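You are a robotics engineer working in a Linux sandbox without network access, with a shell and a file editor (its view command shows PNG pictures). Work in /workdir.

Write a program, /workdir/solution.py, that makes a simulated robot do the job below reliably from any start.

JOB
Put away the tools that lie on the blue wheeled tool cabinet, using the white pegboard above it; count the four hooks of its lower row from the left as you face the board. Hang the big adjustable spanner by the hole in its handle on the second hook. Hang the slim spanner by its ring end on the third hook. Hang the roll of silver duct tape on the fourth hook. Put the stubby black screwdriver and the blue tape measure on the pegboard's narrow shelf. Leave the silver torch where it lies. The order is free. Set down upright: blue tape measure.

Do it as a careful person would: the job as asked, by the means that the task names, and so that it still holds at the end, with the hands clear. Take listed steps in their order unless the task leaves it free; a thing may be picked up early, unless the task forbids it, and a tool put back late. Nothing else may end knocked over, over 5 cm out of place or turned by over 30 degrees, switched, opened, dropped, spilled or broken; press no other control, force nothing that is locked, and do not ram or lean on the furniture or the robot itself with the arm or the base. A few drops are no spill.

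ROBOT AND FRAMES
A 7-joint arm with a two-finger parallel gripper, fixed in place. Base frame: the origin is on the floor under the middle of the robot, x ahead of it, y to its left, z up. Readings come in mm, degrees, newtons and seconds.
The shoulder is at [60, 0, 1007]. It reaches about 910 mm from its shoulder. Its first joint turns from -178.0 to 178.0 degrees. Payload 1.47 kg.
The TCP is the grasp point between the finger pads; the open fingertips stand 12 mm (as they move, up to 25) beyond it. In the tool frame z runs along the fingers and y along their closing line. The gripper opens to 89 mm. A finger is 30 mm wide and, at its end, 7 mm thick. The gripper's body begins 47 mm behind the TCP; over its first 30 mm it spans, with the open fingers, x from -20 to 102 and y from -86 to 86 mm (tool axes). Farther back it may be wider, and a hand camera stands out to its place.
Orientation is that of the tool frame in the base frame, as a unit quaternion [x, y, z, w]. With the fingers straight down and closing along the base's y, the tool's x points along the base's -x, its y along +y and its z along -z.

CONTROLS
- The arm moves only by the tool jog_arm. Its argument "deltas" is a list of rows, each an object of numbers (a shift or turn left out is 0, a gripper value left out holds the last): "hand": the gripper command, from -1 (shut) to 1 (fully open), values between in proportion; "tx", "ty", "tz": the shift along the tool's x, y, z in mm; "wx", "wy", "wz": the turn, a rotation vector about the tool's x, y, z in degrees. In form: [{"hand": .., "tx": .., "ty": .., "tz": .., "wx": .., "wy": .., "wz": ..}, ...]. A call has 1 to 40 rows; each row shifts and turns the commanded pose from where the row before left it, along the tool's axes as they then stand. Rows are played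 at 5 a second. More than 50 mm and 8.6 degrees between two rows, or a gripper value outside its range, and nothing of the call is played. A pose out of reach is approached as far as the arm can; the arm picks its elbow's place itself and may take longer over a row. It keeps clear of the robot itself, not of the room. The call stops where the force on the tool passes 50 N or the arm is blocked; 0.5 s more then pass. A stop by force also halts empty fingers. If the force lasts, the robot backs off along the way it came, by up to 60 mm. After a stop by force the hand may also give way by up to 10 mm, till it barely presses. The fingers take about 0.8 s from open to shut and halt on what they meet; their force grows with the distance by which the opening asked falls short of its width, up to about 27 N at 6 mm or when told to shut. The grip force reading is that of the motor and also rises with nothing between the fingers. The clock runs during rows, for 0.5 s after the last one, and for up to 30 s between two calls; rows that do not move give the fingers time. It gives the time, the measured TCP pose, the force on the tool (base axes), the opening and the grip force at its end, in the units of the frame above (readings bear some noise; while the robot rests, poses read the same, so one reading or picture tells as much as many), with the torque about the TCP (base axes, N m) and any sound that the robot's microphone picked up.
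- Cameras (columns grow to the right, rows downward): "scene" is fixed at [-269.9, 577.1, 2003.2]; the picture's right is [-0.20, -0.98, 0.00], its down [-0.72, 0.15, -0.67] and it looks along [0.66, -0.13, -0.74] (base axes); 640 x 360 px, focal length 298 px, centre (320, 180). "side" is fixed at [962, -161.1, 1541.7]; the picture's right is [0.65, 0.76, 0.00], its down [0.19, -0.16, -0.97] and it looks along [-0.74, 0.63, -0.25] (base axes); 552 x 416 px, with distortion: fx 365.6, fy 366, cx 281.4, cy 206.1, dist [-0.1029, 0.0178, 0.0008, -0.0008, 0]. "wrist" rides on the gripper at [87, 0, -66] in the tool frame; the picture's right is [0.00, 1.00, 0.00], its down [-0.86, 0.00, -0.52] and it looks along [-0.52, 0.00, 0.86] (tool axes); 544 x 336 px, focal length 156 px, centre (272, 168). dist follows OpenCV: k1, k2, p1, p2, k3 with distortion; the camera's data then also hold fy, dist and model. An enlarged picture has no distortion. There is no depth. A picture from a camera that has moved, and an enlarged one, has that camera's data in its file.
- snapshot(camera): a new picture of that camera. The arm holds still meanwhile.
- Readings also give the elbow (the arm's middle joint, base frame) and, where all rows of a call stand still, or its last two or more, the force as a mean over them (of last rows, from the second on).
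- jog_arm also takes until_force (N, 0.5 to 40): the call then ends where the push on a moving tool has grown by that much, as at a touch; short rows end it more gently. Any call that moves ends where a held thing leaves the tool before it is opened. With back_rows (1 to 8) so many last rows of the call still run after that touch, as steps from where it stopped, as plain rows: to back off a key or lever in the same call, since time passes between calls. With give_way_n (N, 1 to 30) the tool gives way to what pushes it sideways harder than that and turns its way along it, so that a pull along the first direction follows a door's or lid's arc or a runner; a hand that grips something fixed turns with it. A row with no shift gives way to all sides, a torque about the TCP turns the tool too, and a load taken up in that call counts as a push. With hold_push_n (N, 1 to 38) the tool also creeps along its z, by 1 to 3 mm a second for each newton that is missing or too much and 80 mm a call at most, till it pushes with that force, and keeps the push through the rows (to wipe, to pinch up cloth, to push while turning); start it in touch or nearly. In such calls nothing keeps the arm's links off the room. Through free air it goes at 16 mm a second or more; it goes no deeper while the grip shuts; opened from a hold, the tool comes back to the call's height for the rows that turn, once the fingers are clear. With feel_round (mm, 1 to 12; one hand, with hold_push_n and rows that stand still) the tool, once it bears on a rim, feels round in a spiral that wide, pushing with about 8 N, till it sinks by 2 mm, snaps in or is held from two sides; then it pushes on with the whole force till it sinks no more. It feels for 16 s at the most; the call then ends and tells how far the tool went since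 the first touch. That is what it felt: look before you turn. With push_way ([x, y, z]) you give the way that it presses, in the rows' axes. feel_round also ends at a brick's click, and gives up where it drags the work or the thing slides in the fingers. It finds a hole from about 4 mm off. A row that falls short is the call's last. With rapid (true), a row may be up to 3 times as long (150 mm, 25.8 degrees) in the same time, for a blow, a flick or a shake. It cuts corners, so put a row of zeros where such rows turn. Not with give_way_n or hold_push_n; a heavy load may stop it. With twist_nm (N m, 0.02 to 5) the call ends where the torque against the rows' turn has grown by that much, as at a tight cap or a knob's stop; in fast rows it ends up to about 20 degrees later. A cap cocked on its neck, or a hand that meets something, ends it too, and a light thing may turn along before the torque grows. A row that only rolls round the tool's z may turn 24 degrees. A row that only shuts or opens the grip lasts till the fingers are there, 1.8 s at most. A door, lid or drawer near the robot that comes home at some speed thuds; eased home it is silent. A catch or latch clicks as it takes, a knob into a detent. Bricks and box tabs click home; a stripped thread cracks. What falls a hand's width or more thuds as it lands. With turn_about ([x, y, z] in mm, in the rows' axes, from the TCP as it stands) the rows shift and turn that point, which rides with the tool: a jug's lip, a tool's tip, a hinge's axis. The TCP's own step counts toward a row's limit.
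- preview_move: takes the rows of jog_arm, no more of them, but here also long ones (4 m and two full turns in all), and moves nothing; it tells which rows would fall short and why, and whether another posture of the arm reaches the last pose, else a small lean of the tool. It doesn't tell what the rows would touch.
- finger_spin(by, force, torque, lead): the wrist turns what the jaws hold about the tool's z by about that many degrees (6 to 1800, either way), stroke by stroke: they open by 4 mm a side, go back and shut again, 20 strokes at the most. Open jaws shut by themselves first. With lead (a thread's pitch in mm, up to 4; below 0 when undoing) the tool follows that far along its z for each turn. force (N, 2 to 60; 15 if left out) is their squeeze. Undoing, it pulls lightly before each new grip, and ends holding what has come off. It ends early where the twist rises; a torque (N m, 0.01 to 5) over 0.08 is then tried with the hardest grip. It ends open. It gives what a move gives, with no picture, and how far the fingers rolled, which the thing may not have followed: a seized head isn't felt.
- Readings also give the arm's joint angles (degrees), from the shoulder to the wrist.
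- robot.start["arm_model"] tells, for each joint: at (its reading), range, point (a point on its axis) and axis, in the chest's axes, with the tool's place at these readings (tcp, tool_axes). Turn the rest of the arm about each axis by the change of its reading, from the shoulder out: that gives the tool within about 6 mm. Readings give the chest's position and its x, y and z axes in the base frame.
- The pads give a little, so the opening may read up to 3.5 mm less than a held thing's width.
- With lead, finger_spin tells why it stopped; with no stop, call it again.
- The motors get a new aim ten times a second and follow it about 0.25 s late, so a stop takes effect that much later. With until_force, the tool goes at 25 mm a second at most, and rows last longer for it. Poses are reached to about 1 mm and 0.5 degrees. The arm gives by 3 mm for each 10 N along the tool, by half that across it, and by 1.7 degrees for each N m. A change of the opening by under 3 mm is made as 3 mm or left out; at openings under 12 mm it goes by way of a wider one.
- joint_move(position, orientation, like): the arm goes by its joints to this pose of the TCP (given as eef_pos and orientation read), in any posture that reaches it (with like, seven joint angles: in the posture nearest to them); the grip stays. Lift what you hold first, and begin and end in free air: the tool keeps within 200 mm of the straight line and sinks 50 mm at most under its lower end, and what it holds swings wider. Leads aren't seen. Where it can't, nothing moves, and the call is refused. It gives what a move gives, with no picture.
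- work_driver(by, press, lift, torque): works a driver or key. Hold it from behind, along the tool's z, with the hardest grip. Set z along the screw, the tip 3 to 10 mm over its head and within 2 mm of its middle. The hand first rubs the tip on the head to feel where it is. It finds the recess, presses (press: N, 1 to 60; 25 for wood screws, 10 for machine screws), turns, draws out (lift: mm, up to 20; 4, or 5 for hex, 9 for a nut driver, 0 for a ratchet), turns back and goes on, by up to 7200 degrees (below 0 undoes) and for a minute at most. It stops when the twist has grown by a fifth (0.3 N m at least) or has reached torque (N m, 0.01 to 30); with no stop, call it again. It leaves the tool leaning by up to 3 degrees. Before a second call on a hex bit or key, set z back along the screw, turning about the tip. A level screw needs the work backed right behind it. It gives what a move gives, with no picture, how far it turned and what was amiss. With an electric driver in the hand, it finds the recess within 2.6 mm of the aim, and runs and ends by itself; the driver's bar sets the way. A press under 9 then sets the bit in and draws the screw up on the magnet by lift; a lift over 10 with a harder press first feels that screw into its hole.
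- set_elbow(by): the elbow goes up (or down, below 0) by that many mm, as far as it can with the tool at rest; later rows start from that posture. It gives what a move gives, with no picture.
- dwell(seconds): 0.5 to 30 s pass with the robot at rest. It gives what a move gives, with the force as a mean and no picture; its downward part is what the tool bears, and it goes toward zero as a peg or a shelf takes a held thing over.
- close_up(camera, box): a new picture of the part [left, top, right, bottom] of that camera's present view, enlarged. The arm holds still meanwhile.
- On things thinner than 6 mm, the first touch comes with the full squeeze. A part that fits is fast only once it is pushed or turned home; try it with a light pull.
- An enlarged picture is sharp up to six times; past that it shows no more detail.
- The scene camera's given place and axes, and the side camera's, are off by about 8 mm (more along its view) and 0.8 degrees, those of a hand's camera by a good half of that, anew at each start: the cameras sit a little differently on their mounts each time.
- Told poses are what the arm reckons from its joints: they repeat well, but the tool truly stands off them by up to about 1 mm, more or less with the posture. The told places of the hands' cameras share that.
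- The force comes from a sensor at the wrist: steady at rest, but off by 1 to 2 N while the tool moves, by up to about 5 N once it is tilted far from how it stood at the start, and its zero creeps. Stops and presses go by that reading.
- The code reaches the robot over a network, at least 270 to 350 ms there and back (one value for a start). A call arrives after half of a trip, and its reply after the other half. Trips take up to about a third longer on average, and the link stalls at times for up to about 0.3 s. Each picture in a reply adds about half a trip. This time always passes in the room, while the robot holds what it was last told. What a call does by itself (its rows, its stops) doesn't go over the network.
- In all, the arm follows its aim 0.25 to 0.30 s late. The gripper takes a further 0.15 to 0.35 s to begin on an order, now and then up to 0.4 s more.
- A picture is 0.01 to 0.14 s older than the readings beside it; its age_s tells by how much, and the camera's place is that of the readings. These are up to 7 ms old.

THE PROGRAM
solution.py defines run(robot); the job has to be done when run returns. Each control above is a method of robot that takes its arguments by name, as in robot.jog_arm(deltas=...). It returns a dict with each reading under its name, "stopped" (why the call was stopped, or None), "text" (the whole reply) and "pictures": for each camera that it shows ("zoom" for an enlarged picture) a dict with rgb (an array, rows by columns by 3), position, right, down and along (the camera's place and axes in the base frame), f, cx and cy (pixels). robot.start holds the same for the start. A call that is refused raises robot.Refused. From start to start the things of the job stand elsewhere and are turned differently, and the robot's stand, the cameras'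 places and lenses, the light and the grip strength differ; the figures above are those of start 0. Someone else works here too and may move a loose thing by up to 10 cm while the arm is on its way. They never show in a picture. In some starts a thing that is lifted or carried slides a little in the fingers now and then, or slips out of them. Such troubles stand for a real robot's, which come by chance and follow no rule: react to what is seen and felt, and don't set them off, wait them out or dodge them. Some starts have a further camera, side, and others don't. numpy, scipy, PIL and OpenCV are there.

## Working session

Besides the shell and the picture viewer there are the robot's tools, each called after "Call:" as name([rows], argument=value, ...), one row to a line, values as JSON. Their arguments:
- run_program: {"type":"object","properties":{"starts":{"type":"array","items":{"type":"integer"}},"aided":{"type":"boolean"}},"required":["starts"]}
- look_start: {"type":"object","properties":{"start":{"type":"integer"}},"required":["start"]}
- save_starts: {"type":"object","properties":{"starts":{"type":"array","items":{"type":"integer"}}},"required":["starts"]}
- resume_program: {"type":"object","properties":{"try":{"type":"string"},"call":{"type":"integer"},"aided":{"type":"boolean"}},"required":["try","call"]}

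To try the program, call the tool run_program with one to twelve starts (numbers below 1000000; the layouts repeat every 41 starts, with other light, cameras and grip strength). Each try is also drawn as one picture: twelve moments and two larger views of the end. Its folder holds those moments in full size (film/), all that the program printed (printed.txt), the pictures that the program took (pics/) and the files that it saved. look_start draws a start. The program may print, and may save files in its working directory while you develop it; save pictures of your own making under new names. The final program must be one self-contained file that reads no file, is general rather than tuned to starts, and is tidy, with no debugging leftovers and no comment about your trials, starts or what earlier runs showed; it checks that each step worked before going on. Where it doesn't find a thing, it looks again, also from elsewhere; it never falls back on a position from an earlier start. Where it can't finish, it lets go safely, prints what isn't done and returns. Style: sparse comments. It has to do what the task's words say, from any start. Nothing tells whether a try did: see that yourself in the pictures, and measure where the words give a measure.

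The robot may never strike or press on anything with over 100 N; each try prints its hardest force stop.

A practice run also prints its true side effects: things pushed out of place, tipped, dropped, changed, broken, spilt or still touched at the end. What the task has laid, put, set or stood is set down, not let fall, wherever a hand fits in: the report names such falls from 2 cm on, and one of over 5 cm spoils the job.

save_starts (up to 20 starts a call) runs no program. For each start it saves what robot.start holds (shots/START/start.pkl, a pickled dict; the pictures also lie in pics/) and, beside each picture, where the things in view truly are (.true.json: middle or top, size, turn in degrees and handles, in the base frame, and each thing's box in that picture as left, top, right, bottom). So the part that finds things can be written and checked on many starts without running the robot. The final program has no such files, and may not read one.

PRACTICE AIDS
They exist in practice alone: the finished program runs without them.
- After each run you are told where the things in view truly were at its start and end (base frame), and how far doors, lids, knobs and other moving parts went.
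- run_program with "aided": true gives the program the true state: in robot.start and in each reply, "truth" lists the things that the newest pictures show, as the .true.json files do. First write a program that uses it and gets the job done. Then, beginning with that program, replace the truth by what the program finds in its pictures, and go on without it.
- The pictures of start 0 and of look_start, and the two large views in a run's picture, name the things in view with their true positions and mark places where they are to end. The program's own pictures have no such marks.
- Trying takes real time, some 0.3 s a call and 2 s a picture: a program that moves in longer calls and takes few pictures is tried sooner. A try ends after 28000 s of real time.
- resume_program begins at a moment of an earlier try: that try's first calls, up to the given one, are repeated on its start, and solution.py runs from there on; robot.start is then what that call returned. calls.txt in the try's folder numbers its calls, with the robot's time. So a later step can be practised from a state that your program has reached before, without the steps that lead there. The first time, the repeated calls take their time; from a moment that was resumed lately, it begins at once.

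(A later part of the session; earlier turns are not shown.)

View /workdir/view/m.png

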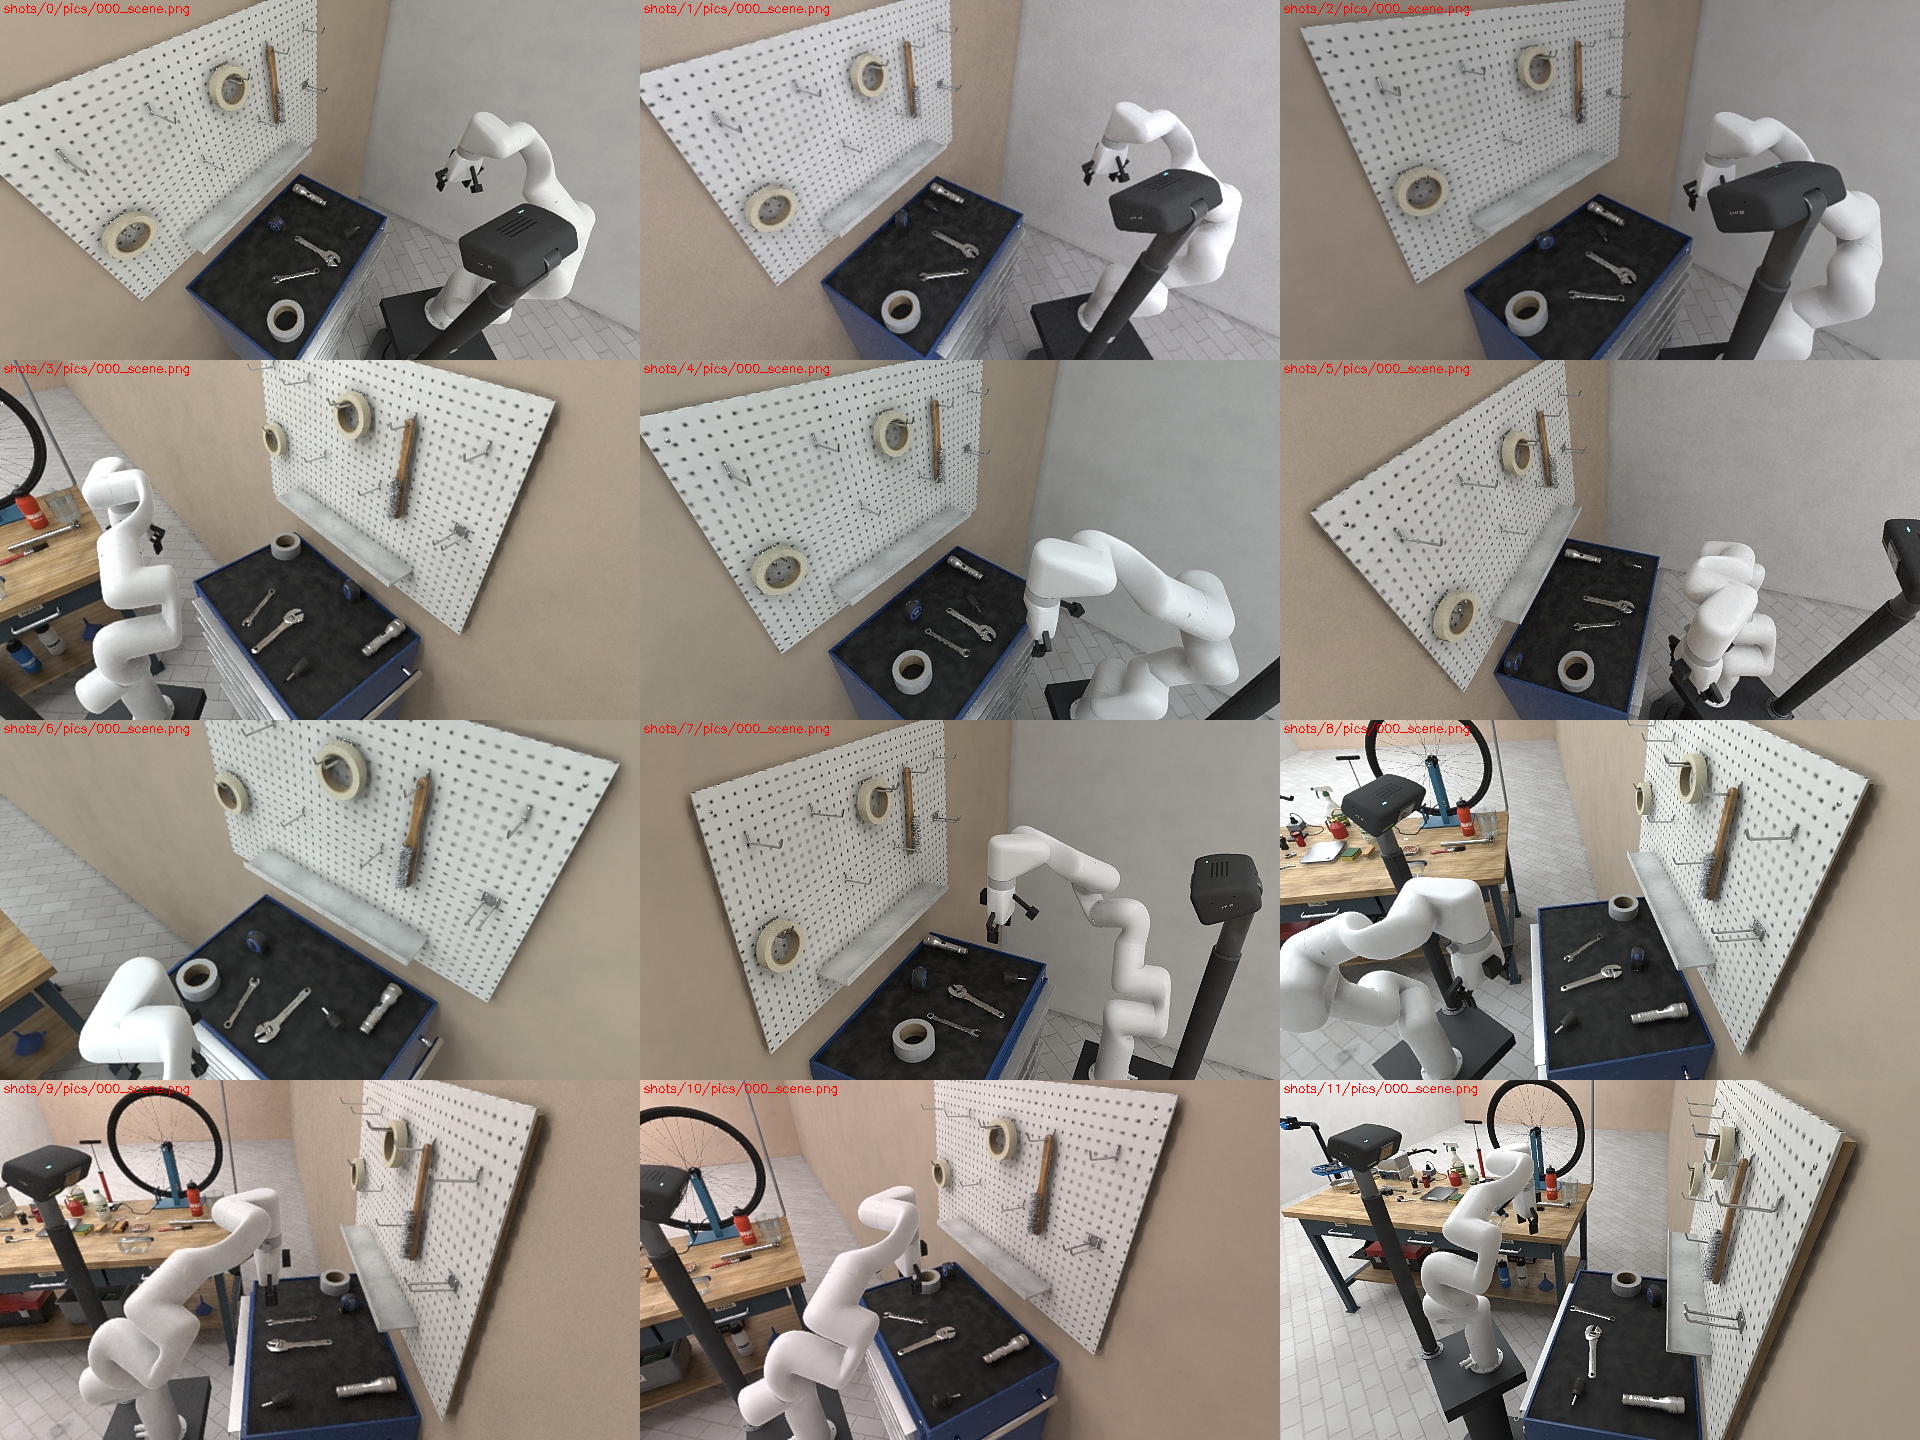

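```bash
cd /workdir; cat > dev/summ.py <<'E'
import pickle,json,glob,os
import numpy as np
for s in range(41):
    if not os.path.exists(f'shots/{s}'): continue
    d=pickle.load(open(f'shots/{s}/start.pkl','rb'))
    th={}
    for f in glob.glob(f'shots/{s}/pics/*.true.json'):
        for t in json.load(open(f))['things']:
            if 'size' in t: th[t['name']]=t
            else: th.setdefault(t['name'],t); print('   nosize',t)
    sh=th['pegboard shelf']; a=np.radians(sh['yaw']); o=np.array(sh['top'])
    u=np.array([np.cos(a),np.sin(a)]); n=np.array([-u[1],u[0]])
    if n@o[:2]<0: u=-u;n=-n
    L=lambda p:(round(float((np.array(p[:2])-o[:2])@u)),round(float((np.array(p[:2])-o[:2])@n)))
    yb=np.degrees(np.arctan2(u[1],u[0]))
    out=f"{s:2d} {len(d['pictures'])} yaw {yb:5.0f} z{o[2]:.0f} sh{d['chest position'][2]:.0f} rob{L([60,0])} eef{[round(x) for x in d['eef_pos']]}"
    for k,nm in (('adj','adjustable spanner'),('sp','spanner'),('duct','duct tape'),('scr','stubby screwdriver'),('tm','tape measure')):
        t=th.get(nm)
        if t and 'size' in t: out+=f" {k}{L(t['centre'])}{(t['yaw']-yb+180)%360-180:.0f}"
    print(out)
    if s in (0,5,9):
        for k,t in th.items():
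            if 'hook' in k: print(k,L(t['top']),t['top'][2])
E
python3 dev/summ.py
```

```text
 0 3 yaw   -45 z1228 sh1007 rob(192, -734) eef[327, -20, 1230] adj(42, -226)-90 sp(-83, -222)136 duct(-230, -293)92 scr(197, -299)-21 tm(38, -34)-83
bottom second pegboard hook (-114, -1) 1423.0
bottom third pegboard hook (114, -1) 1423.0
bottom right pegboard hook (368, -8) 1423.0
 1 3 yaw   -45 z1228 sh1007 rob(192, -785) eef[326, -21, 1230] adj(51, -228)-90 sp(-79, -270)130 duct(-269, -241)177 scr(157, -47)-95 tm(19, 6)28
 2 3 yaw   -45 z1228 sh1007 rob(92, -684) eef[315, 79, 1229] adj(29, -227)-90 sp(-91, -268)123 duct(-272, -157)99 scr(130, -120)-116 tm(-42, 15)164
 3 3 yaw  -135 z1228 sh1007 rob(-92, -684) eef[327, 12, 1230] adj(36, -265)99 sp(-86, -261)-66 duct(-273, -21)-6 scr(190, -309)-85 tm(73, 16)164
   nosize {'name': 'top tool cabinet drawer', 'centre': [438.0, -226.0, 872.0], 'handles': [[322.0, -110.0, 912.0]], 'moves': 'slides', 'axis': [-0.71, 0.71, 0.0], 'now': 0.0, 'shut_open': [0.0, 375.0], 'box': [78, 0, 315, 199]}
   nosize {'name': 'top tool cabinet drawer', 'centre': [438.0, -226.0, 872.0], 'handles': [[322.0, -110.0, 912.0]], 'moves': 'slides', 'axis': [-0.71, 0.71, 0.0], 'now': 0.0, 'shut_open': [0.0, 375.0], 'box': [274, 303, 409, 426]}
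   nosize {'name': 'top tool cabinet drawer', 'centre': [438.0, -226.0, 872.0], 'handles': [[322.0, -110.0, 912.0]], 'moves': 'slides', 'axis': [-0.71, 0.71, 0.0], 'now': 0.0, 'shut_open': [0.0, 375.0], 'box': [322, 267, 394, 360]}
 4 3 yaw  -135 z1228 sh1007 rob(107, -684) eef[325, -31, 1229] adj(32, -227)-90 sp(-74, -210)-84 duct(-224, -202)-39 scr(105, -198)-107 tm(-63, -46)1
 5 3 yaw  -135 z1228 sh1007 rob(-92, -684) eef[326, 21, 1229] adj(33, -226)-90 sp(-71, -211)111 duct(-260, -197)130 scr(252, -284)-86 tm(-291, 14)-177
bottom second pegboard hook (-114, -1) 1423.0
bottom third pegboard hook (115, -1) 1423.0
bottom right pegboard hook (368, -8) 1423.0
   nosize {'name': 'top tool cabinet drawer', 'centre': [569.0, 50.0, 872.0], 'handles': [[406.0, 50.0, 912.0]], 'moves': 'slides', 'axis': [-1.0, 0.0, 0.0], 'now': 0.0, 'shut_open': [0.0, 375.0], 'box': [167, 145, 402, 162]}
   nosize {'name': 'top tool cabinet drawer', 'centre': [569.0, 50.0, 872.0], 'handles': [[406.0, 50.0, 912.0]], 'moves': 'slides', 'axis': [-1.0, 0.0, 0.0], 'now': 0.0, 'shut_open': [0.0, 375.0], 'box': [281, 289, 408, 428]}
   nosize {'name': 'top tool cabinet drawer', 'centre': [569.0, 50.0, 872.0], 'handles': [[406.0, 50.0, 912.0]], 'moves': 'slides', 'axis': [-1.0, 0.0, 0.0], 'now': 0.0, 'shut_open': [0.0, 375.0], 'box': [192, 302, 261, 360]}
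 6 3 yaw   -90 z1228 sh1007 rob(50, -767) eef[327, 7, 1230] adj(27, -227)-90 sp(-93, -276)107 duct(-235, -312)-98 scr(131, -155)168 tm(-194, -111)-177
   nosize {'name': 'top tool cabinet drawer', 'centre': [454.0, 150.0, 872.0], 'handles': [[291.0, 150.0, 912.0]], 'moves': 'slides', 'axis': [-1.0, 0.0, 0.0], 'now': 15.3, 'shut_open': [0.0, 375.0], 'box': [167, 43, 487, 74]}
   nosize {'name': 'top tool cabinet drawer', 'centre': [454.0, 150.0, 872.0], 'handles': [[291.0, 150.0, 912.0]], 'moves': 'slides', 'axis': [-1.0, 0.0, 0.0], 'now': 15.3, 'shut_open': [0.0, 375.0], 'box': [326, 265, 352, 389]}
   nosize {'name': 'top tool cabinet drawer', 'centre': [454.0, 150.0, 872.0], 'handles': [[291.0, 150.0, 912.0]], 'moves': 'slides', 'axis': [-1.0, 0.0, 0.0], 'now': 15.3, 'shut_open': [0.0, 375.0], 'box': [352, 257, 416, 360]}
 7 3 yaw   -90 z1228 sh1007 rob(150, -667) eef[431, 48, 1229] adj(66, -242)78 sp(-50, -221)-90 duct(-165, -157)12 scr(218, -320)-63 tm(59, -44)17
 8 3 yaw   -45 z1228 sh1007 rob(142, -735) eef[311, 94, 1229] adj(54, -228)103 sp(-93, -233)-56 duct(-268, -53)-179 scr(209, -332)-54 tm(11, -69)-18
   nosize {'name': 'top tool cabinet drawer', 'centre': [454.0, 150.0, 872.0], 'handles': [[291.0, 150.0, 912.0]], 'moves': 'slides', 'axis': [-1.0, 0.0, 0.0], 'now': 15.3, 'shut_open': [0.0, 375.0], 'box': [157, 41, 473, 72]}
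   nosize {'name': 'top tool cabinet drawer', 'centre': [454.0, 150.0, 872.0], 'handles': [[291.0, 150.0, 912.0]], 'moves': 'slides', 'axis': [-1.0, 0.0, 0.0], 'now': 15.3, 'shut_open': [0.0, 375.0], 'box': [341, 265, 409, 409]}
   nosize {'name': 'top tool cabinet drawer', 'centre': [454.0, 150.0, 872.0], 'handles': [[291.0, 150.0, 912.0]], 'moves': 'slides', 'axis': [-1.0, 0.0, 0.0], 'now': 15.3, 'shut_open': [0.0, 375.0], 'box': [227, 212, 253, 360]}
 9 3 yaw   -90 z1228 sh1007 rob(150, -667) eef[429, 62, 1229] adj(38, -227)-90 sp(-82, -247)-90 duct(-266, -64)150 scr(248, -312)-78 tm(-119, -34)-73
bottom second pegboard hook (-114, -1) 1423.0
bottom third pegboard hook (114, -1) 1423.0
bottom right pegboard hook (368, -8) 1423.0
   nosize {'name': 'top tool cabinet drawer', 'centre': [454.0, 50.0, 872.0], 'handles': [[291.0, 50.0, 912.0]], 'moves': 'slides', 'axis': [-1.0, 0.0, 0.0], 'now': 15.3, 'shut_open': [0.0, 375.0], 'box': [132, 36, 458, 69]}
   nosize {'name': 'top tool cabinet drawer', 'centre': [454.0, 50.0, 872.0], 'handles': [[291.0, 50.0, 912.0]], 'moves': 'slides', 'axis': [-1.0, 0.0, 0.0], 'now': 15.3, 'shut_open': [0.0, 375.0], 'box': [327, 236, 398, 360]}
   nosize {'name': 'top tool cabinet drawer', 'centre': [454.0, 50.0, 872.0], 'handles': [[291.0, 50.0, 912.0]], 'moves': 'slides', 'axis': [-1.0, 0.0, 0.0], 'now': 15.3, 'shut_open': [0.0, 375.0], 'box': [218, 223, 287, 360]}
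10 3 yaw   -90 z1228 sh1007 rob(50, -667) eef[434, 10, 1229] adj(50, -255)89 sp(-98, -277)-135 duct(-245, -121)80 scr(277, -296)81 tm(-261, -7)-4
11 3 yaw  -135 z1228 sh1007 rob(7, -684) eef[320, 61, 1229] adj(77, -251)-170 sp(-89, -284)-102 duct(-264, -182)-77 scr(246, -266)-7 tm(-199, -70)-157
   nosize {'name': 'top tool cabinet drawer', 'centre': [569.0, 50.0, 872.0], 'handles': [[406.0, 50.0, 912.0]], 'moves': 'slides', 'axis': [-1.0, 0.0, 0.0], 'now': 0.0, 'shut_open': [0.0, 375.0], 'box': [177, 143, 415, 163]}
   nosize {'name': 'top tool cabinet drawer', 'centre': [569.0, 50.0, 872.0], 'handles': [[406.0, 50.0, 912.0]], 'moves': 'slides', 'axis': [-1.0, 0.0, 0.0], 'now': 0.0, 'shut_open': [0.0, 375.0], 'box': [266, 292, 406, 433]}
   nosize {'name': 'top tool cabinet drawer', 'centre': [569.0, 50.0, 872.0], 'handles': [[406.0, 50.0, 912.0]], 'moves': 'slides', 'axis': [-1.0, 0.0, 0.0], 'now': 0.0, 'shut_open': [0.0, 375.0], 'box': [240, 198, 270, 359]}
12 3 yaw   -90 z1228 sh1007 rob(50, -767) eef[327, -5, 1230] adj(52, -227)-90 sp(-68, -247)-90 duct(-215, -259)120 scr(226, -295)87 tm(39, -73)-42
13 3 yaw   -45 z1228 sh1007 rob(293, -684) eef[325, 36, 1229] adj(26, -227)-90 sp(-83, -212)-130 duct(-229, -273)-85 scr(219, -321)-98 tm(-286, -87)156
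   nosize {'name': 'top tool cabinet drawer', 'centre': [569.0, 150.0, 872.0], 'handles': [[406.0, 150.0, 912.0]], 'moves': 'slides', 'axis': [-1.0, 0.0, 0.0], 'now': 0.0, 'shut_open': [0.0, 375.0], 'box': [178, 103, 445, 123]}
   nosize {'name': 'top tool cabinet drawer', 'centre': [569.0, 150.0, 872.0], 'handles': [[406.0, 150.0, 912.0]], 'moves': 'slides', 'axis': [-1.0, 0.0, 0.0], 'now': 0.0, 'shut_open': [0.0, 375.0], 'box': [342, 271, 361, 395]}
   nosize {'name': 'top tool cabinet drawer', 'centre': [569.0, 150.0, 872.0], 'handles': [[406.0, 150.0, 912.0]], 'moves': 'slides', 'axis': [-1.0, 0.0, 0.0], 'now': 0.0, 'shut_open': [0.0, 375.0], 'box': [289, 242, 401, 360]}
14 3 yaw   -90 z1228 sh1007 rob(150, -767) eef[429, 57, 1229] adj(37, -223)-112 sp(-90, -247)-90 duct(-271, -252)29 scr(178, -351)19 tm(-55, -8)167
   nosize {'name': 'top tool cabinet drawer', 'centre': [519.0, 150.0, 872.0], 'handles': [[356.0, 150.0, 912.0]], 'moves': 'slides', 'axis': [-1.0, 0.0, 0.0], 'now': 0.0, 'shut_open': [0.0, 375.0], 'box': [190, 125, 444, 143]}
   nosize {'name': 'top tool cabinet drawer', 'centre': [519.0, 150.0, 872.0], 'handles': [[356.0, 150.0, 912.0]], 'moves': 'slides', 'axis': [-1.0, 0.0, 0.0], 'now': 0.0, 'shut_open': [0.0, 375.0], 'box': [339, 272, 391, 432]}
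   nosize {'name': 'top tool cabinet drawer', 'centre': [519.0, 150.0, 872.0], 'handles': [[356.0, 150.0, 912.0]], 'moves': 'slides', 'axis': [-1.0, 0.0, 0.0], 'now': 0.0, 'shut_open': [0.0, 375.0], 'box': [213, 225, 285, 360]}
15 3 yaw   -90 z1228 sh1007 rob(150, -717) eef[324, 42, 1229] adj(36, -227)-90 sp(-94, -228)-85 duct(-237, -189)3 scr(232, -328)-70 tm(-132, -30)163
16 3 yaw  -135 z1228 sh1007 rob(-42, -734) eef[324, 37, 1229] adj(22, -227)-90 sp(-98, -247)-90 duct(-230, -220)-166 scr(156, -185)78 tm(23, -37)109
17 3 yaw   -45 z1228 sh1007 rob(142, -735) eef[326, -28, 1230] adj(30, -227)-90 sp(-89, -247)-90 duct(-225, -256)122 scr(144, -81)35 tm(-251, -103)169
   nosize {'name': 'top tool cabinet drawer', 'centre': [509.0, -155.0, 872.0], 'handles': [[393.0, -40.0, 912.0]], 'moves': 'slides', 'axis': [-0.71, 0.71, 0.0], 'now': 0.0, 'shut_open': [0.0, 375.0], 'box': [120, 41, 321, 212]}
   nosize {'name': 'top tool cabinet drawer', 'centre': [509.0, -155.0, 872.0], 'handles': [[393.0, -40.0, 912.0]], 'moves': 'slides', 'axis': [-0.71, 0.71, 0.0], 'now': 0.0, 'shut_open': [0.0, 375.0], 'box': [336, 252, 389, 386]}
   nosize {'name': 'top tool cabinet drawer', 'centre': [509.0, -155.0, 872.0], 'handles': [[393.0, -40.0, 912.0]], 'moves': 'slides', 'axis': [-0.71, 0.71, 0.0], 'now': 0.0, 'shut_open': [0.0, 375.0], 'box': [326, 293, 424, 360]}
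18 3 yaw  -135 z1228 sh1007 rob(208, -684) eef[327, 2, 1230] adj(71, -201)-90 sp(-59, -267)-120 duct(-221, -5)-71 scr(252, -198)-140 tm(-27, -144)2
   nosize {'name': 'top tool cabinet drawer', 'centre': [473.0, -261.0, 872.0], 'handles': [[358.0, -146.0, 912.0]], 'moves': 'slides', 'axis': [-0.71, 0.71, 0.0], 'now': 0.0, 'shut_open': [0.0, 375.0], 'box': [71, 19, 302, 206]}
   nosize {'name': 'top tool cabinet drawer', 'centre': [473.0, -261.0, 872.0], 'handles': [[358.0, -146.0, 912.0]], 'moves': 'slides', 'axis': [-0.71, 0.71, 0.0], 'now': 0.0, 'shut_open': [0.0, 375.0], 'box': [175, 285, 227, 432]}
   nosize {'name': 'top tool cabinet drawer', 'centre': [473.0, -261.0, 872.0], 'handles': [[358.0, -146.0, 912.0]], 'moves': 'slides', 'axis': [-0.71, 0.71, 0.0], 'now': 0.0, 'shut_open': [0.0, 375.0], 'box': [239, 189, 281, 344]}
19 3 yaw  -135 z1228 sh1007 rob(107, -734) eef[325, -33, 1230] adj(70, -203)-90 sp(-56, -243)-34 duct(-256, -209)87 scr(201, -269)27 tm(-174, -65)-19
20 3 yaw   -45 z1228 sh1007 rob(42, -734) eef[320, -63, 1230] adj(23, -267)76 sp(-96, -246)-90 duct(-273, -33)-160 scr(21, -93)154 tm(-244, -243)154
   nosize {'name': 'top tool cabinet drawer', 'centre': [509.0, -155.0, 872.0], 'handles': [[393.0, -40.0, 912.0]], 'moves': 'slides', 'axis': [-0.71, 0.71, 0.0], 'now': 0.0, 'shut_open': [0.0, 375.0], 'box': [115, 41, 322, 215]}
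   nosize {'name': 'top tool cabinet drawer', 'centre': [509.0, -155.0, 872.0], 'handles': [[393.0, -40.0, 912.0]], 'moves': 'slides', 'axis': [-0.71, 0.71, 0.0], 'now': 0.0, 'shut_open': [0.0, 375.0], 'box': [309, 291, 399, 428]}
   nosize {'name': 'top tool cabinet drawer', 'centre': [509.0, -155.0, 872.0], 'handles': [[393.0, -40.0, 912.0]], 'moves': 'slides', 'axis': [-0.71, 0.71, 0.0], 'now': 0.0, 'shut_open': [0.0, 375.0], 'box': [360, 197, 381, 333]}
21 3 yaw  -135 z1228 sh1007 rob(208, -684) eef[327, 11, 1229] adj(50, -235)54 sp(-91, -247)-90 duct(-272, -288)-83 scr(297, -311)-59 tm(-156, -30)-68
   nosize {'name': 'top tool cabinet drawer', 'centre': [367.0, 296.0, 872.0], 'handles': [[252.0, 181.0, 912.0]], 'moves': 'slides', 'axis': [-0.71, -0.71, 0.0], 'now': 0.0, 'shut_open': [0.0, 375.0], 'box': [249, 0, 463, 180]}
   nosize {'name': 'top tool cabinet drawer', 'centre': [367.0, 296.0, 872.0], 'handles': [[252.0, 181.0, 912.0]], 'moves': 'slides', 'axis': [-0.71, -0.71, 0.0], 'now': 0.0, 'shut_open': [0.0, 375.0], 'box': [263, 308, 409, 432]}
   nosize {'name': 'top tool cabinet drawer', 'centre': [367.0, 296.0, 872.0], 'handles': [[252.0, 181.0, 912.0]], 'moves': 'slides', 'axis': [-0.71, -0.71, 0.0], 'now': 0.0, 'shut_open': [0.0, 375.0], 'box': [197, 279, 253, 360]}
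22 3 yaw   -45 z1228 sh1007 rob(-7, -684) eef[325, 32, 1230] adj(71, -209)-90 sp(-49, -229)-90 duct(-170, -243)155 scr(185, -179)2 tm(-120, 6)-124
23 3 yaw   -45 z1228 sh1007 rob(142, -735) eef[312, 88, 1229] adj(70, -200)-90 sp(-86, -248)-107 duct(-204, -168)-11 scr(257, -318)0 tm(54, 22)-141
24 3 yaw   -45 z1228 sh1007 rob(142, -735) eef[312, 89, 1229] adj(46, -227)-90 sp(-71, -224)-54 duct(-186, -13)63 scr(200, -299)-174 tm(26, 12)-92
   nosize {'name': 'top tool cabinet drawer', 'centre': [569.0, 50.0, 872.0], 'handles': [[406.0, 50.0, 912.0]], 'moves': 'slides', 'axis': [-1.0, 0.0, 0.0], 'now': 0.0, 'shut_open': [0.0, 375.0], 'box': [175, 145, 409, 162]}
   nosize {'name': 'top tool cabinet drawer', 'centre': [569.0, 50.0, 872.0], 'handles': [[406.0, 50.0, 912.0]], 'moves': 'slides', 'axis': [-1.0, 0.0, 0.0], 'now': 0.0, 'shut_open': [0.0, 375.0], 'box': [234, 297, 381, 430]}
   nosize {'name': 'top tool cabinet drawer', 'centre': [569.0, 50.0, 872.0], 'handles': [[406.0, 50.0, 912.0]], 'moves': 'slides', 'axis': [-1.0, 0.0, 0.0], 'now': 0.0, 'shut_open': [0.0, 375.0], 'box': [245, 192, 286, 334]}
25 3 yaw   -90 z1228 sh1007 rob(50, -767) eef[326, -4, 1229] adj(70, -203)-90 sp(-64, -274)128 duct(-252, -92)60 scr(263, -338)28 tm(-14, -14)-119
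   nosize {'name': 'top tool cabinet drawer', 'centre': [569.0, 150.0, 872.0], 'handles': [[406.0, 150.0, 912.0]], 'moves': 'slides', 'axis': [-1.0, 0.0, 0.0], 'now': 0.0, 'shut_open': [0.0, 375.0], 'box': [173, 105, 442, 124]}
   nosize {'name': 'top tool cabinet drawer', 'centre': [569.0, 150.0, 872.0], 'handles': [[406.0, 150.0, 912.0]], 'moves': 'slides', 'axis': [-1.0, 0.0, 0.0], 'now': 0.0, 'shut_open': [0.0, 375.0], 'box': [312, 286, 384, 433]}
   nosize {'name': 'top tool cabinet drawer', 'centre': [569.0, 150.0, 872.0], 'handles': [[406.0, 150.0, 912.0]], 'moves': 'slides', 'axis': [-1.0, 0.0, 0.0], 'now': 0.0, 'shut_open': [0.0, 375.0], 'box': [256, 258, 399, 360]}
26 3 yaw   -90 z1228 sh1007 rob(150, -767) eef[428, 64, 1229] adj(25, -227)-90 sp(-88, -215)118 duct(-268, -138)104 scr(147, -210)72 tm(-200, -289)130
   nosize {'name': 'top tool cabinet drawer', 'centre': [454.0, 150.0, 872.0], 'handles': [[291.0, 150.0, 912.0]], 'moves': 'slides', 'axis': [-1.0, 0.0, 0.0], 'now': 15.4, 'shut_open': [0.0, 375.0], 'box': [152, 45, 467, 75]}
   nosize {'name': 'top tool cabinet drawer', 'centre': [454.0, 150.0, 872.0], 'handles': [[291.0, 150.0, 912.0]], 'moves': 'slides', 'axis': [-1.0, 0.0, 0.0], 'now': 15.4, 'shut_open': [0.0, 375.0], 'box': [339, 270, 399, 425]}
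   nosize {'name': 'top tool cabinet drawer', 'centre': [454.0, 150.0, 872.0], 'handles': [[291.0, 150.0, 912.0]], 'moves': 'slides', 'axis': [-1.0, 0.0, 0.0], 'now': 15.4, 'shut_open': [0.0, 375.0], 'box': [345, 227, 399, 360]}
27 3 yaw   -90 z1228 sh1007 rob(150, -667) eef[426, 77, 1229] adj(18, -257)-74 sp(-97, -235)106 duct(-239, -325)16 scr(182, -310)24 tm(-290, -64)22
28 3 yaw   -45 z1228 sh1007 rob(243, -735) eef[327, 4, 1230] adj(28, -227)-90 sp(-96, -212)-126 duct(-243, -244)171 scr(159, -291)32 tm(1, -48)-109
   nosize {'name': 'top tool cabinet drawer', 'centre': [569.0, 150.0, 872.0], 'handles': [[406.0, 150.0, 912.0]], 'moves': 'slides', 'axis': [-1.0, 0.0, 0.0], 'now': 0.0, 'shut_open': [0.0, 375.0], 'box': [198, 146, 432, 163]}
   nosize {'name': 'top tool cabinet drawer', 'centre': [569.0, 150.0, 872.0], 'handles': [[406.0, 150.0, 912.0]], 'moves': 'slides', 'axis': [-1.0, 0.0, 0.0], 'now': 0.0, 'shut_open': [0.0, 375.0], 'box': [124, 302, 249, 431]}
   nosize {'name': 'top tool cabinet drawer', 'centre': [569.0, 150.0, 872.0], 'handles': [[406.0, 150.0, 912.0]], 'moves': 'slides', 'axis': [-1.0, 0.0, 0.0], 'now': 0.0, 'shut_open': [0.0, 375.0], 'box': [355, 250, 417, 360]}
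29 3 yaw   -90 z1228 sh1007 rob(150, -767) eef[325, 32, 1230] adj(70, -201)-90 sp(-50, -221)-90 duct(-173, -247)168 scr(221, -180)-139 tm(-53, -80)20
30 3 yaw   -45 z1228 sh1007 rob(42, -734) eef[322, 54, 1229] adj(33, -260)85 sp(-85, -246)-90 duct(-215, -321)22 scr(187, -325)42 tm(-5, -5)-119
   nosize {'name': 'top tool cabinet drawer', 'centre': [509.0, -155.0, 872.0], 'handles': [[393.0, -40.0, 912.0]], 'moves': 'slides', 'axis': [-0.71, 0.71, 0.0], 'now': 0.0, 'shut_open': [0.0, 375.0], 'box': [121, 41, 323, 213]}
   nosize {'name': 'top tool cabinet drawer', 'centre': [509.0, -155.0, 872.0], 'handles': [[393.0, -40.0, 912.0]], 'moves': 'slides', 'axis': [-0.71, 0.71, 0.0], 'now': 0.0, 'shut_open': [0.0, 375.0], 'box': [307, 310, 413, 432]}
   nosize {'name': 'top tool cabinet drawer', 'centre': [509.0, -155.0, 872.0], 'handles': [[393.0, -40.0, 912.0]], 'moves': 'slides', 'axis': [-0.71, 0.71, 0.0], 'now': 0.0, 'shut_open': [0.0, 375.0], 'box': [354, 185, 383, 312]}
31 3 yaw  -135 z1228 sh1007 rob(208, -684) eef[327, 1, 1230] adj(70, -200)-90 sp(-50, -220)-90 duct(-239, -92)52 scr(290, -201)34 tm(-11, -57)-21
   nosize {'name': 'top tool cabinet drawer', 'centre': [509.0, -155.0, 872.0], 'handles': [[393.0, -40.0, 912.0]], 'moves': 'slides', 'axis': [-0.71, 0.71, 0.0], 'now': 0.0, 'shut_open': [0.0, 375.0], 'box': [107, 38, 316, 213]}
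   nosize {'name': 'top tool cabinet drawer', 'centre': [509.0, -155.0, 872.0], 'handles': [[393.0, -40.0, 912.0]], 'moves': 'slides', 'axis': [-0.71, 0.71, 0.0], 'now': 0.0, 'shut_open': [0.0, 375.0], 'box': [276, 282, 393, 421]}
   nosize {'name': 'top tool cabinet drawer', 'centre': [509.0, -155.0, 872.0], 'handles': [[393.0, -40.0, 912.0]], 'moves': 'slides', 'axis': [-0.71, 0.71, 0.0], 'now': 0.0, 'shut_open': [0.0, 375.0], 'box': [252, 248, 399, 359]}
32 3 yaw  -135 z1228 sh1007 rob(208, -684) eef[327, 18, 1230] adj(35, -226)-90 sp(-71, -272)101 duct(-272, -302)172 scr(137, -95)-155 tm(-251, -134)146
33 3 yaw   -45 z1228 sh1007 rob(92, -684) eef[320, -62, 1230] adj(70, -206)-90 sp(-46, -285)128 duct(-243, -267)-90 scr(274, -191)-154 tm(-42, -11)106
34 3 yaw  -135 z1228 sh1007 rob(7, -684) eef[320, 60, 1230] adj(33, -227)-90 sp(-76, -286)79 duct(-265, -83)158 scr(153, -194)117 tm(-66, 26)-150
   nosize {'name': 'top tool cabinet drawer', 'centre': [454.0, 100.0, 872.0], 'handles': [[291.0, 100.0, 912.0]], 'moves': 'slides', 'axis': [-1.0, 0.0, 0.0], 'now': 15.5, 'shut_open': [0.0, 375.0], 'box': [170, 96, 448, 122]}
   nosize {'name': 'top tool cabinet drawer', 'centre': [454.0, 100.0, 872.0], 'handles': [[291.0, 100.0, 912.0]], 'moves': 'slides', 'axis': [-1.0, 0.0, 0.0], 'now': 15.5, 'shut_open': [0.0, 375.0], 'box': [239, 322, 419, 426]}
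   nosize {'name': 'top tool cabinet drawer', 'centre': [454.0, 100.0, 872.0], 'handles': [[291.0, 100.0, 912.0]], 'moves': 'slides', 'axis': [-1.0, 0.0, 0.0], 'now': 15.5, 'shut_open': [0.0, 375.0], 'box': [299, 264, 414, 360]}
35 3 yaw   -90 z1228 sh1007 rob(100, -667) eef[326, 24, 1229] adj(21, -227)-90 sp(-156, -319)15 duct(-253, -82)14 scr(107, -45)102 tm(-20, 1)1
36 3 yaw   -45 z1228 sh1007 rob(142, -735) eef[314, 81, 1230] adj(62, -273)34 sp(-75, -247)-90 duct(-105, -62)12 scr(262, -287)-162 tm(108, -23)95
   nosize {'name': 'top tool cabinet drawer', 'centre': [438.0, -226.0, 872.0], 'handles': [[322.0, -110.0, 912.0]], 'moves': 'slides', 'axis': [-0.71, 0.71, 0.0], 'now': 0.0, 'shut_open': [0.0, 375.0], 'box': [81, 0, 313, 196]}
   nosize {'name': 'top tool cabinet drawer', 'centre': [438.0, -226.0, 872.0], 'handles': [[322.0, -110.0, 912.0]], 'moves': 'slides', 'axis': [-0.71, 0.71, 0.0], 'now': 0.0, 'shut_open': [0.0, 375.0], 'box': [183, 287, 260, 408]}
   nosize {'name': 'top tool cabinet drawer', 'centre': [438.0, -226.0, 872.0], 'handles': [[322.0, -110.0, 912.0]], 'moves': 'slides', 'axis': [-0.71, 0.71, 0.0], 'now': 0.0, 'shut_open': [0.0, 375.0], 'box': [375, 210, 396, 341]}
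37 3 yaw  -135 z1228 sh1007 rob(107, -684) eef[326, -23, 1230] adj(35, -266)145 sp(-107, -273)-81 duct(-270, -318)-165 scr(126, -141)-4 tm(-148, -134)-36
38 3 yaw   -45 z1228 sh1007 rob(92, -684) eef[314, 83, 1230] adj(53, -227)-90 sp(-86, -281)116 duct(-253, -40)-40 scr(170, -333)-39 tm(-232, -219)-66
39 3 yaw   -45 z1228 sh1007 rob(92, -684) eef[321, -58, 1230] adj(28, -227)-90 sp(-93, -247)-90 duct(-221, -315)-104 scr(180, -304)134 tm(9, -23)140
```

```bash
cd /workdir; cat > dev/zero.py <<'E'
import pickle,numpy as np
from scipy.spatial.transform import Rotation as Ro
np.set_printoptions(precision=2,suppress=True,linewidth=150)
for s in (0,7):
    d=pickle.load(open(f'shots/{s}/start.pkl','rb')); m=d['arm_model']
    P=np.array(m['point']);A=np.array(m['axis']);q=-np.radians(m['at'])
    T=np.eye(4)
    for i in range(7):
        print(i,(T@np.r_[P[i],1])[:3],T[:3,:3]@A[i])
        R=Ro.from_rotvec(A[i]/np.linalg.norm(A[i])*q[i]).as_matrix();E=np.eye(4);E[:3,:3]=R;E[:3,3]=P[i]-R@P[i];T=T@E
    print((T@np.r_[m['tcp'],1])[:3],T[:3,:3]@np.array(m['tool_axes']).T, m['range'])
E
python3 dev/zero.py
python3 - <<'E'
import pickle
for s in range(40):
    d=pickle.load(open(f'/workdir/shots/{s}/start.pkl','rb'))
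    p=d['pictures']
    print(s,p['scene']['rgb'].shape[:2],p['scene']['f'],'dist' in p['scene'],p['wrist']['rgb'].shape[:2],p['wrist']['f'],'dist' in p['wrist'],d['width'],[round(x) for x in d['joint angles']]) if s%4==0 else 0
E
```

```text
0 [60.  0.  0.] [0. 0. 1.]
1 [60.  0.  0.] [-0.  1.  0.]
2 [ 59.99  -0.02 293.02] [ 0. -0.  1.]
3 [112.47   0.05 292.96] [-0.  1.  0.]
4 [ 34.96  -0.03 635.47] [ 0. -0.  1.]
5 [ 34.96  -0.03 635.47] [0. 1. 0.]
6 [-41.03  -0.01 732.43] [ 0. -0.  1.]
[-40.98  -0.01 882.23] [[-1. -0.  0.]
 [ 0. -1. -0.]
 [ 0. -0.  1.]] [[-175.0, 175.0], [-116.0, 118.0], [-175.0, 175.0], [-3.0, 181.0], [-175.0, 175.0], [-95.0, 178.0], [-175.0, 175.0]]
0 [60.  0.  0.] [0. 0. 1.]
1 [60.  0.  0.] [-0.  1.  0.]
2 [ 59.96   0.01 292.97] [-0.  0.  1.]
3 [112.48  -0.03 293.01] [-0.  1. -0.]
4 [ 34.94   0.04 635.5 ] [0. 0. 1.]
5 [ 34.94   0.04 635.5 ] [-0.  1. -0.]
6 [-41.12   0.07 732.52] [0. 0. 1.]
[-41.13   0.1  882.32] [[-1.  0.  0.]
 [-0. -1.  0.]
 [ 0.  0.  1.]] [[-175.0, 175.0], [-116.0, 118.0], [-175.0, 175.0], [-3.0, 181.0], [-175.0, 175.0], [-95.0, 178.0], [-175.0, 175.0]]
0 (360, 640) 298.3 False (336, 544) 155.8 False 88.8 [50, -38, -26, 100, -18, 115, -159]
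4 (360, 640) 314.9 False (336, 544) 155.8 False 88.9 [-35, -32, 15, 100, 9, 111, 161]
8 (360, 640) 360.9 False (336, 544) 155.8 False 88.8 [65, -36, -23, 100, -14, 113, -139]
12 (360, 640) 361.9 False (336, 544) 155.8 False 88.8 [77, -47, -32, 98, -27, 122, -141]
16 (360, 640) 398.3 False (336, 544) 155.8 False 88.7 [50, -35, -22, 100, -13, 113, -153]
20 (360, 640) 349.9 False (336, 544) 155.8 False 88.9 [-96, -49, 32, 97, 29, 123, 124]
24 (360, 640) 347.4 False (336, 544) 155.8 False 88.9 [55, -34, -19, 100, -11, 112, -145]
28 (360, 640) 309.0 False (336, 544) 155.8 False 88.8 [55, -38, -26, 99, -17, 114, -154]
32 (360, 640) 310.4 False (336, 544) 155.8 False 88.8 [78, -45, -32, 98, -26, 120, -139]
36 (360, 640) 473.5 False (336, 544) 155.8 False 88.8 [53, -34, -18, 100, -11, 112, -147]
```

```bash
cd /workdir; cat > dev/kin.py <<'E'
import numpy as np, cv2, pickle
from scipy.spatial.transform import Rotation as Ro
UP=np.array([0,0,1.0])
def unit(v):
    v=np.asarray(v,float); return v/np.linalg.norm(v,axis=-1,keepdims=True)
def rot(axis,deg): return Ro.from_rotvec(unit(axis)*np.radians(deg)).as_matrix()
def _r(a,i,j):
    a=np.asarray(a,float); R=np.zeros(a.shape+(3,3)); c,s=np.cos(a),np.sin(a)
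    R[...,3-i-j,3-i-j]=1; R[...,i,i]=c;R[...,j,j]=c;R[...,i,j]=-s;R[...,j,i]=s
    return R
Rz=lambda a:_r(a,0,1)
Ry=lambda a:_r(a,2,0)
UPPER=np.array([52.5,0,293]);FORE=np.array([-77.5,0,342.5]);HAND=np.array([-76,0,246.8]);FLIP=np.diag([-1.,-1,1])
LIM=np.array([[-175,175],[-116,118],[-175,175],[-3,181],[-175,175],[-95,178],[-175,175]],float)
SH=np.array([60,0,1007.])
def fk(q):
    q=np.radians(q)
    R3=Rz(q[...,0])@Ry(q[...,1])@Rz(q[...,2]);R4=R3@Ry(q[...,3]);R6=R4@Rz(q[...,4])@Ry(q[...,5])
    E=SH+R3@UPPER;W=E+R4@FORE
    return W+R6@HAND,R6@Rz(q[...,6])@FLIP,E,W
def ik(p,R,margin=6,step=3):
    q7=np.radians(np.arange(-174,175,step))
    R6=R@FLIP@Rz(-q7);W=p-SH-R6@HAND;d=np.linalg.norm(W,axis=1)
    a,b=np.linalg.norm(UPPER),np.linalg.norm(FORE)
    c=(d*d-a*a-b*b)/(2*a*b);ok=np.abs(c)<1
    q7,R6,W,c=q7[ok],R6[ok],W[ok],c[ok]
    if not len(c): return np.zeros((0,7))
    q4=np.arccos(c)+np.arctan2(UPPER[0],UPPER[2])-np.arctan2(FORE[0],FORE[2])
    R4=Ry(q4);w3=unit(UPPER+R4@FORE);z3=R4[:,:,2];cg=(w3*z3).sum(1);sg=np.sqrt(1-cg*cg)
    w=unit(W);y6=R6[:,:,1];yw=(y6*w).sum(1);e1=y6-yw[:,None]*w;n1=np.linalg.norm(e1,axis=1);e1/=n1[:,None];e2=np.cross(w,e1)
    cp=-cg*yw/(sg*n1);ok=np.abs(cp)<1;out=[]
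    f3=unit(z3-cg[:,None]*w3);B=np.stack([w3,f3,np.cross(w3,f3)],-1)
    for s in (1,-1):
        f=cp[:,None]*e1+s*np.sqrt(np.clip(1-cp*cp,0,1))[:,None]*e2
        R3=np.stack([w,f,np.cross(w,f)],-1)@B.transpose(0,2,1)
        M=(R3@R4).transpose(0,2,1)@R6
        q5=np.arctan2(-M[:,0,1],M[:,1,1]);q6=np.arctan2(-M[:,2,0],M[:,2,2])
        for t in (1,-1):
            q2=t*np.arccos(np.clip(R3[:,2,2],-1,1));q1=np.arctan2(t*R3[:,1,2],t*R3[:,0,2]);q3=np.arctan2(t*R3[:,2,1],-t*R3[:,2,0])
            out.append(np.stack([q1,q2,q3,q4,q5,q6,q7],1)[ok])
    Q=np.degrees(np.concatenate(out))
    return Q[((Q>LIM[:,0]+margin)&(Q<LIM[:,1]-margin)).all(1)]
def axes(z,x):
    z=unit(z);x=np.asarray(x,float);x=unit(x-(x@z)*z);return np.stack([x,np.cross(z,x),z],1)
E
cat > dev/ex1.py <<'E'
def run(robot):
    st=robot.start; th={t['name']:t for t in st['truth'] if 'size' in t} if isinstance(st['truth'],list) else None
    print(type(st['truth']))
    sh=th['pegboard shelf']; a=np.radians(sh['yaw']); o=np.array(sh['top']);o[2]=0
    u=np.array([np.cos(a),np.sin(a),0]); n=np.array([-u[1],u[0],0])
    if n@o<0:u=-u;n=-n
    B=np.stack([u,n,UP],1)
    S={'r':st}
    def go(p,z,x):
        P=o+B@np.array(p,float);R=B@axes(z,x)
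        Q=ik(P,R);q0=np.array(S['r']['joint angles'])
        if not len(Q): print('no ik',p);return False
        E=fk(Q)[2]
        c=np.abs(Q-q0).sum(1)*0.5-E[:,2]
        q=Q[c.argmin()]
        try: r=robot.joint_move(position=P.tolist(),orientation=Ro.from_matrix(R).as_quat().tolist(),like=q.tolist())
        except robot.Refused as e: print('refused',e);return False
        print(q.round(0),r['text'],list(r['pictures']));S['r']=r;return True
    def pic(name,cam='wrist',box=None):
        r=robot.snapshot(camera=cam) if box is None else robot.close_up(camera=cam,box=box)
        p=list(r['pictures'].values())[0]
        print(name,list(r['pictures']),{k:(v if k!='rgb' else v.shape) for k,v in p.items()},r['time'])
        pickle.dump(dict(p=p,r={k:v for k,v in r.items() if k!='pictures'},o=o,B=B),open(name+'.pkl','wb'))
    pic('sc_grip','scene',[400,90,560,210])
    pic('side_board','side',[340,20,540,280])
    go([0,-330,1200],[0,0.3,-1],[0,-1,0]);pic('top');pic('topz',box=[136,60,408,228])
    pic('side_g','side')
    go([0,-280,1330],[0,1,0],[0,0,1]);pic('board');pic('boardz',box=[136,0,408,168])
    pic('side_g2','side')
    go([-60,-170,1340],[-0.4,1,0],[0,0,1]);pic('h2');pic('h2z',box=[200,20,344,140])
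    go([60,-170,1340],[0.5,1,0],[0,0,1]);pic('h3');pic('h3z',box=[200,20,344,140])
    go([290,-170,1340],[0.5,1,0],[0,0,1]);pic('h4');pic('h4z',box=[200,20,344,140])
    pic('side_g3','side')
E
cat dev/kin.py dev/ex1.py > solution.py; python3 -c "
import sys;sys.path.insert(0,'dev')
from kin import *
q=np.array([49.85, -38.19, -26.51, 99.46, -17.59, 114.57, -159.02]);p,R,E,W=fk(q);print(p,R,E)
Q=ik(p,R);print(len(Q),np.abs(fk(Q)[0]-p).max(),np.abs(fk(Q)[1]-R).max(),Q[np.abs(Q-q).sum(1).argmin()])"
```

```text
[ 326.54545051  -19.80112203 1229.40039208] [[-9.99999348e-01  1.09759283e-03  3.14297919e-04]
 [ 1.09806438e-03  9.99998266e-01  1.50412398e-03]
 [-3.12646458e-04  1.50446812e-03 -9.99998819e-01]] [ -15.08579206 -125.35239863 1266.33405096]
136 3.126388037344441e-13 9.139824314052802e-16 [  49.88609829  -38.20074541  -26.52271987   99.45830431  -17.60354445
  114.57718005 -159.        ]
```

Call:
run_program(starts=[0], aided=true)

```text
start 0: the program crashed; ended at 1 s after 1 calls; force stops 0; side effects: none; picture: runs/004_start0/film.png
truly, at the start (base frame, mm): stubby screwdriver middle [371.0, 304.0, 976.0], turned -66.0 degrees; pegboard shelf top [443.0, 655.0, 1228.0], turned -45.0 degrees; tape measure middle [446.0, 604.0, 993.0], turned -128.0 degrees; adjustable spanner middle [313.0, 465.0, 968.0], turned -135.0 degrees; bottom second pegboard hook top [362.0, 735.0, 1423.0], turned -45.0 degrees; spanner middle [227.0, 557.0, 964.0], turned 91.0 degrees; bottom third pegboard hook top [523.0, 574.0, 1423.0], turned -45.0 degrees; duct tape middle [73.0, 610.0, 984.0], turned 47.0 degrees; bottom right pegboard hook top [698.0, 389.0, 1423.0], turned -45.0 degrees
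truly, at the end (base frame, mm): stubby screwdriver middle [371.0, 304.0, 976.0], turned -66.0 degrees; pegboard shelf top [443.0, 655.0, 1228.0], turned -45.0 degrees; tape measure middle [446.0, 604.0, 993.0], turned -128.0 degrees; adjustable spanner middle [313.0, 465.0, 968.0], turned -135.0 degrees; bottom second pegboard hook top [362.0, 735.0, 1423.0], turned -45.0 degrees; spanner middle [227.0, 557.0, 964.0], turned 91.0 degrees; bottom third pegboard hook top [523.0, 574.0, 1423.0], turned -45.0 degrees; duct tape middle [73.0, 610.0, 984.0], turned 47.0 degrees; bottom right pegboard hook top [698.0, 389.0, 1423.0], turned -45.0 degrees
<class 'list'>
Traceback (most recent call last):
  File "solution.py", line 68, in run
    pic('sc_grip','scene',[400,90,560,210])
    ~~~^^^^^^^^^^^^^^^^^^^^^^^^^^^^^^^^^^^^
  File "solution.py", line 66, in pic
    print(name,list(r['pictures']),{k:(v if k!='rgb' else v.shape) for k,v in p.items()},r['time'])
                                                                                         ~^^^^^^^^
KeyError: 'time'
```

```bash
cd /workdir; sed -i "s/,r\['time'\])/,r['text'][:300])/" dev/ex1.py; sed -i "s/r={k:v for k,v in r.items() if k!='pictures'}/r={k:v for k,v in S['r'].items() if k!='pictures'}/" dev/ex1.py; cat dev/kin.py dev/ex1.py > solution.py
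```

```text
(no output)
```

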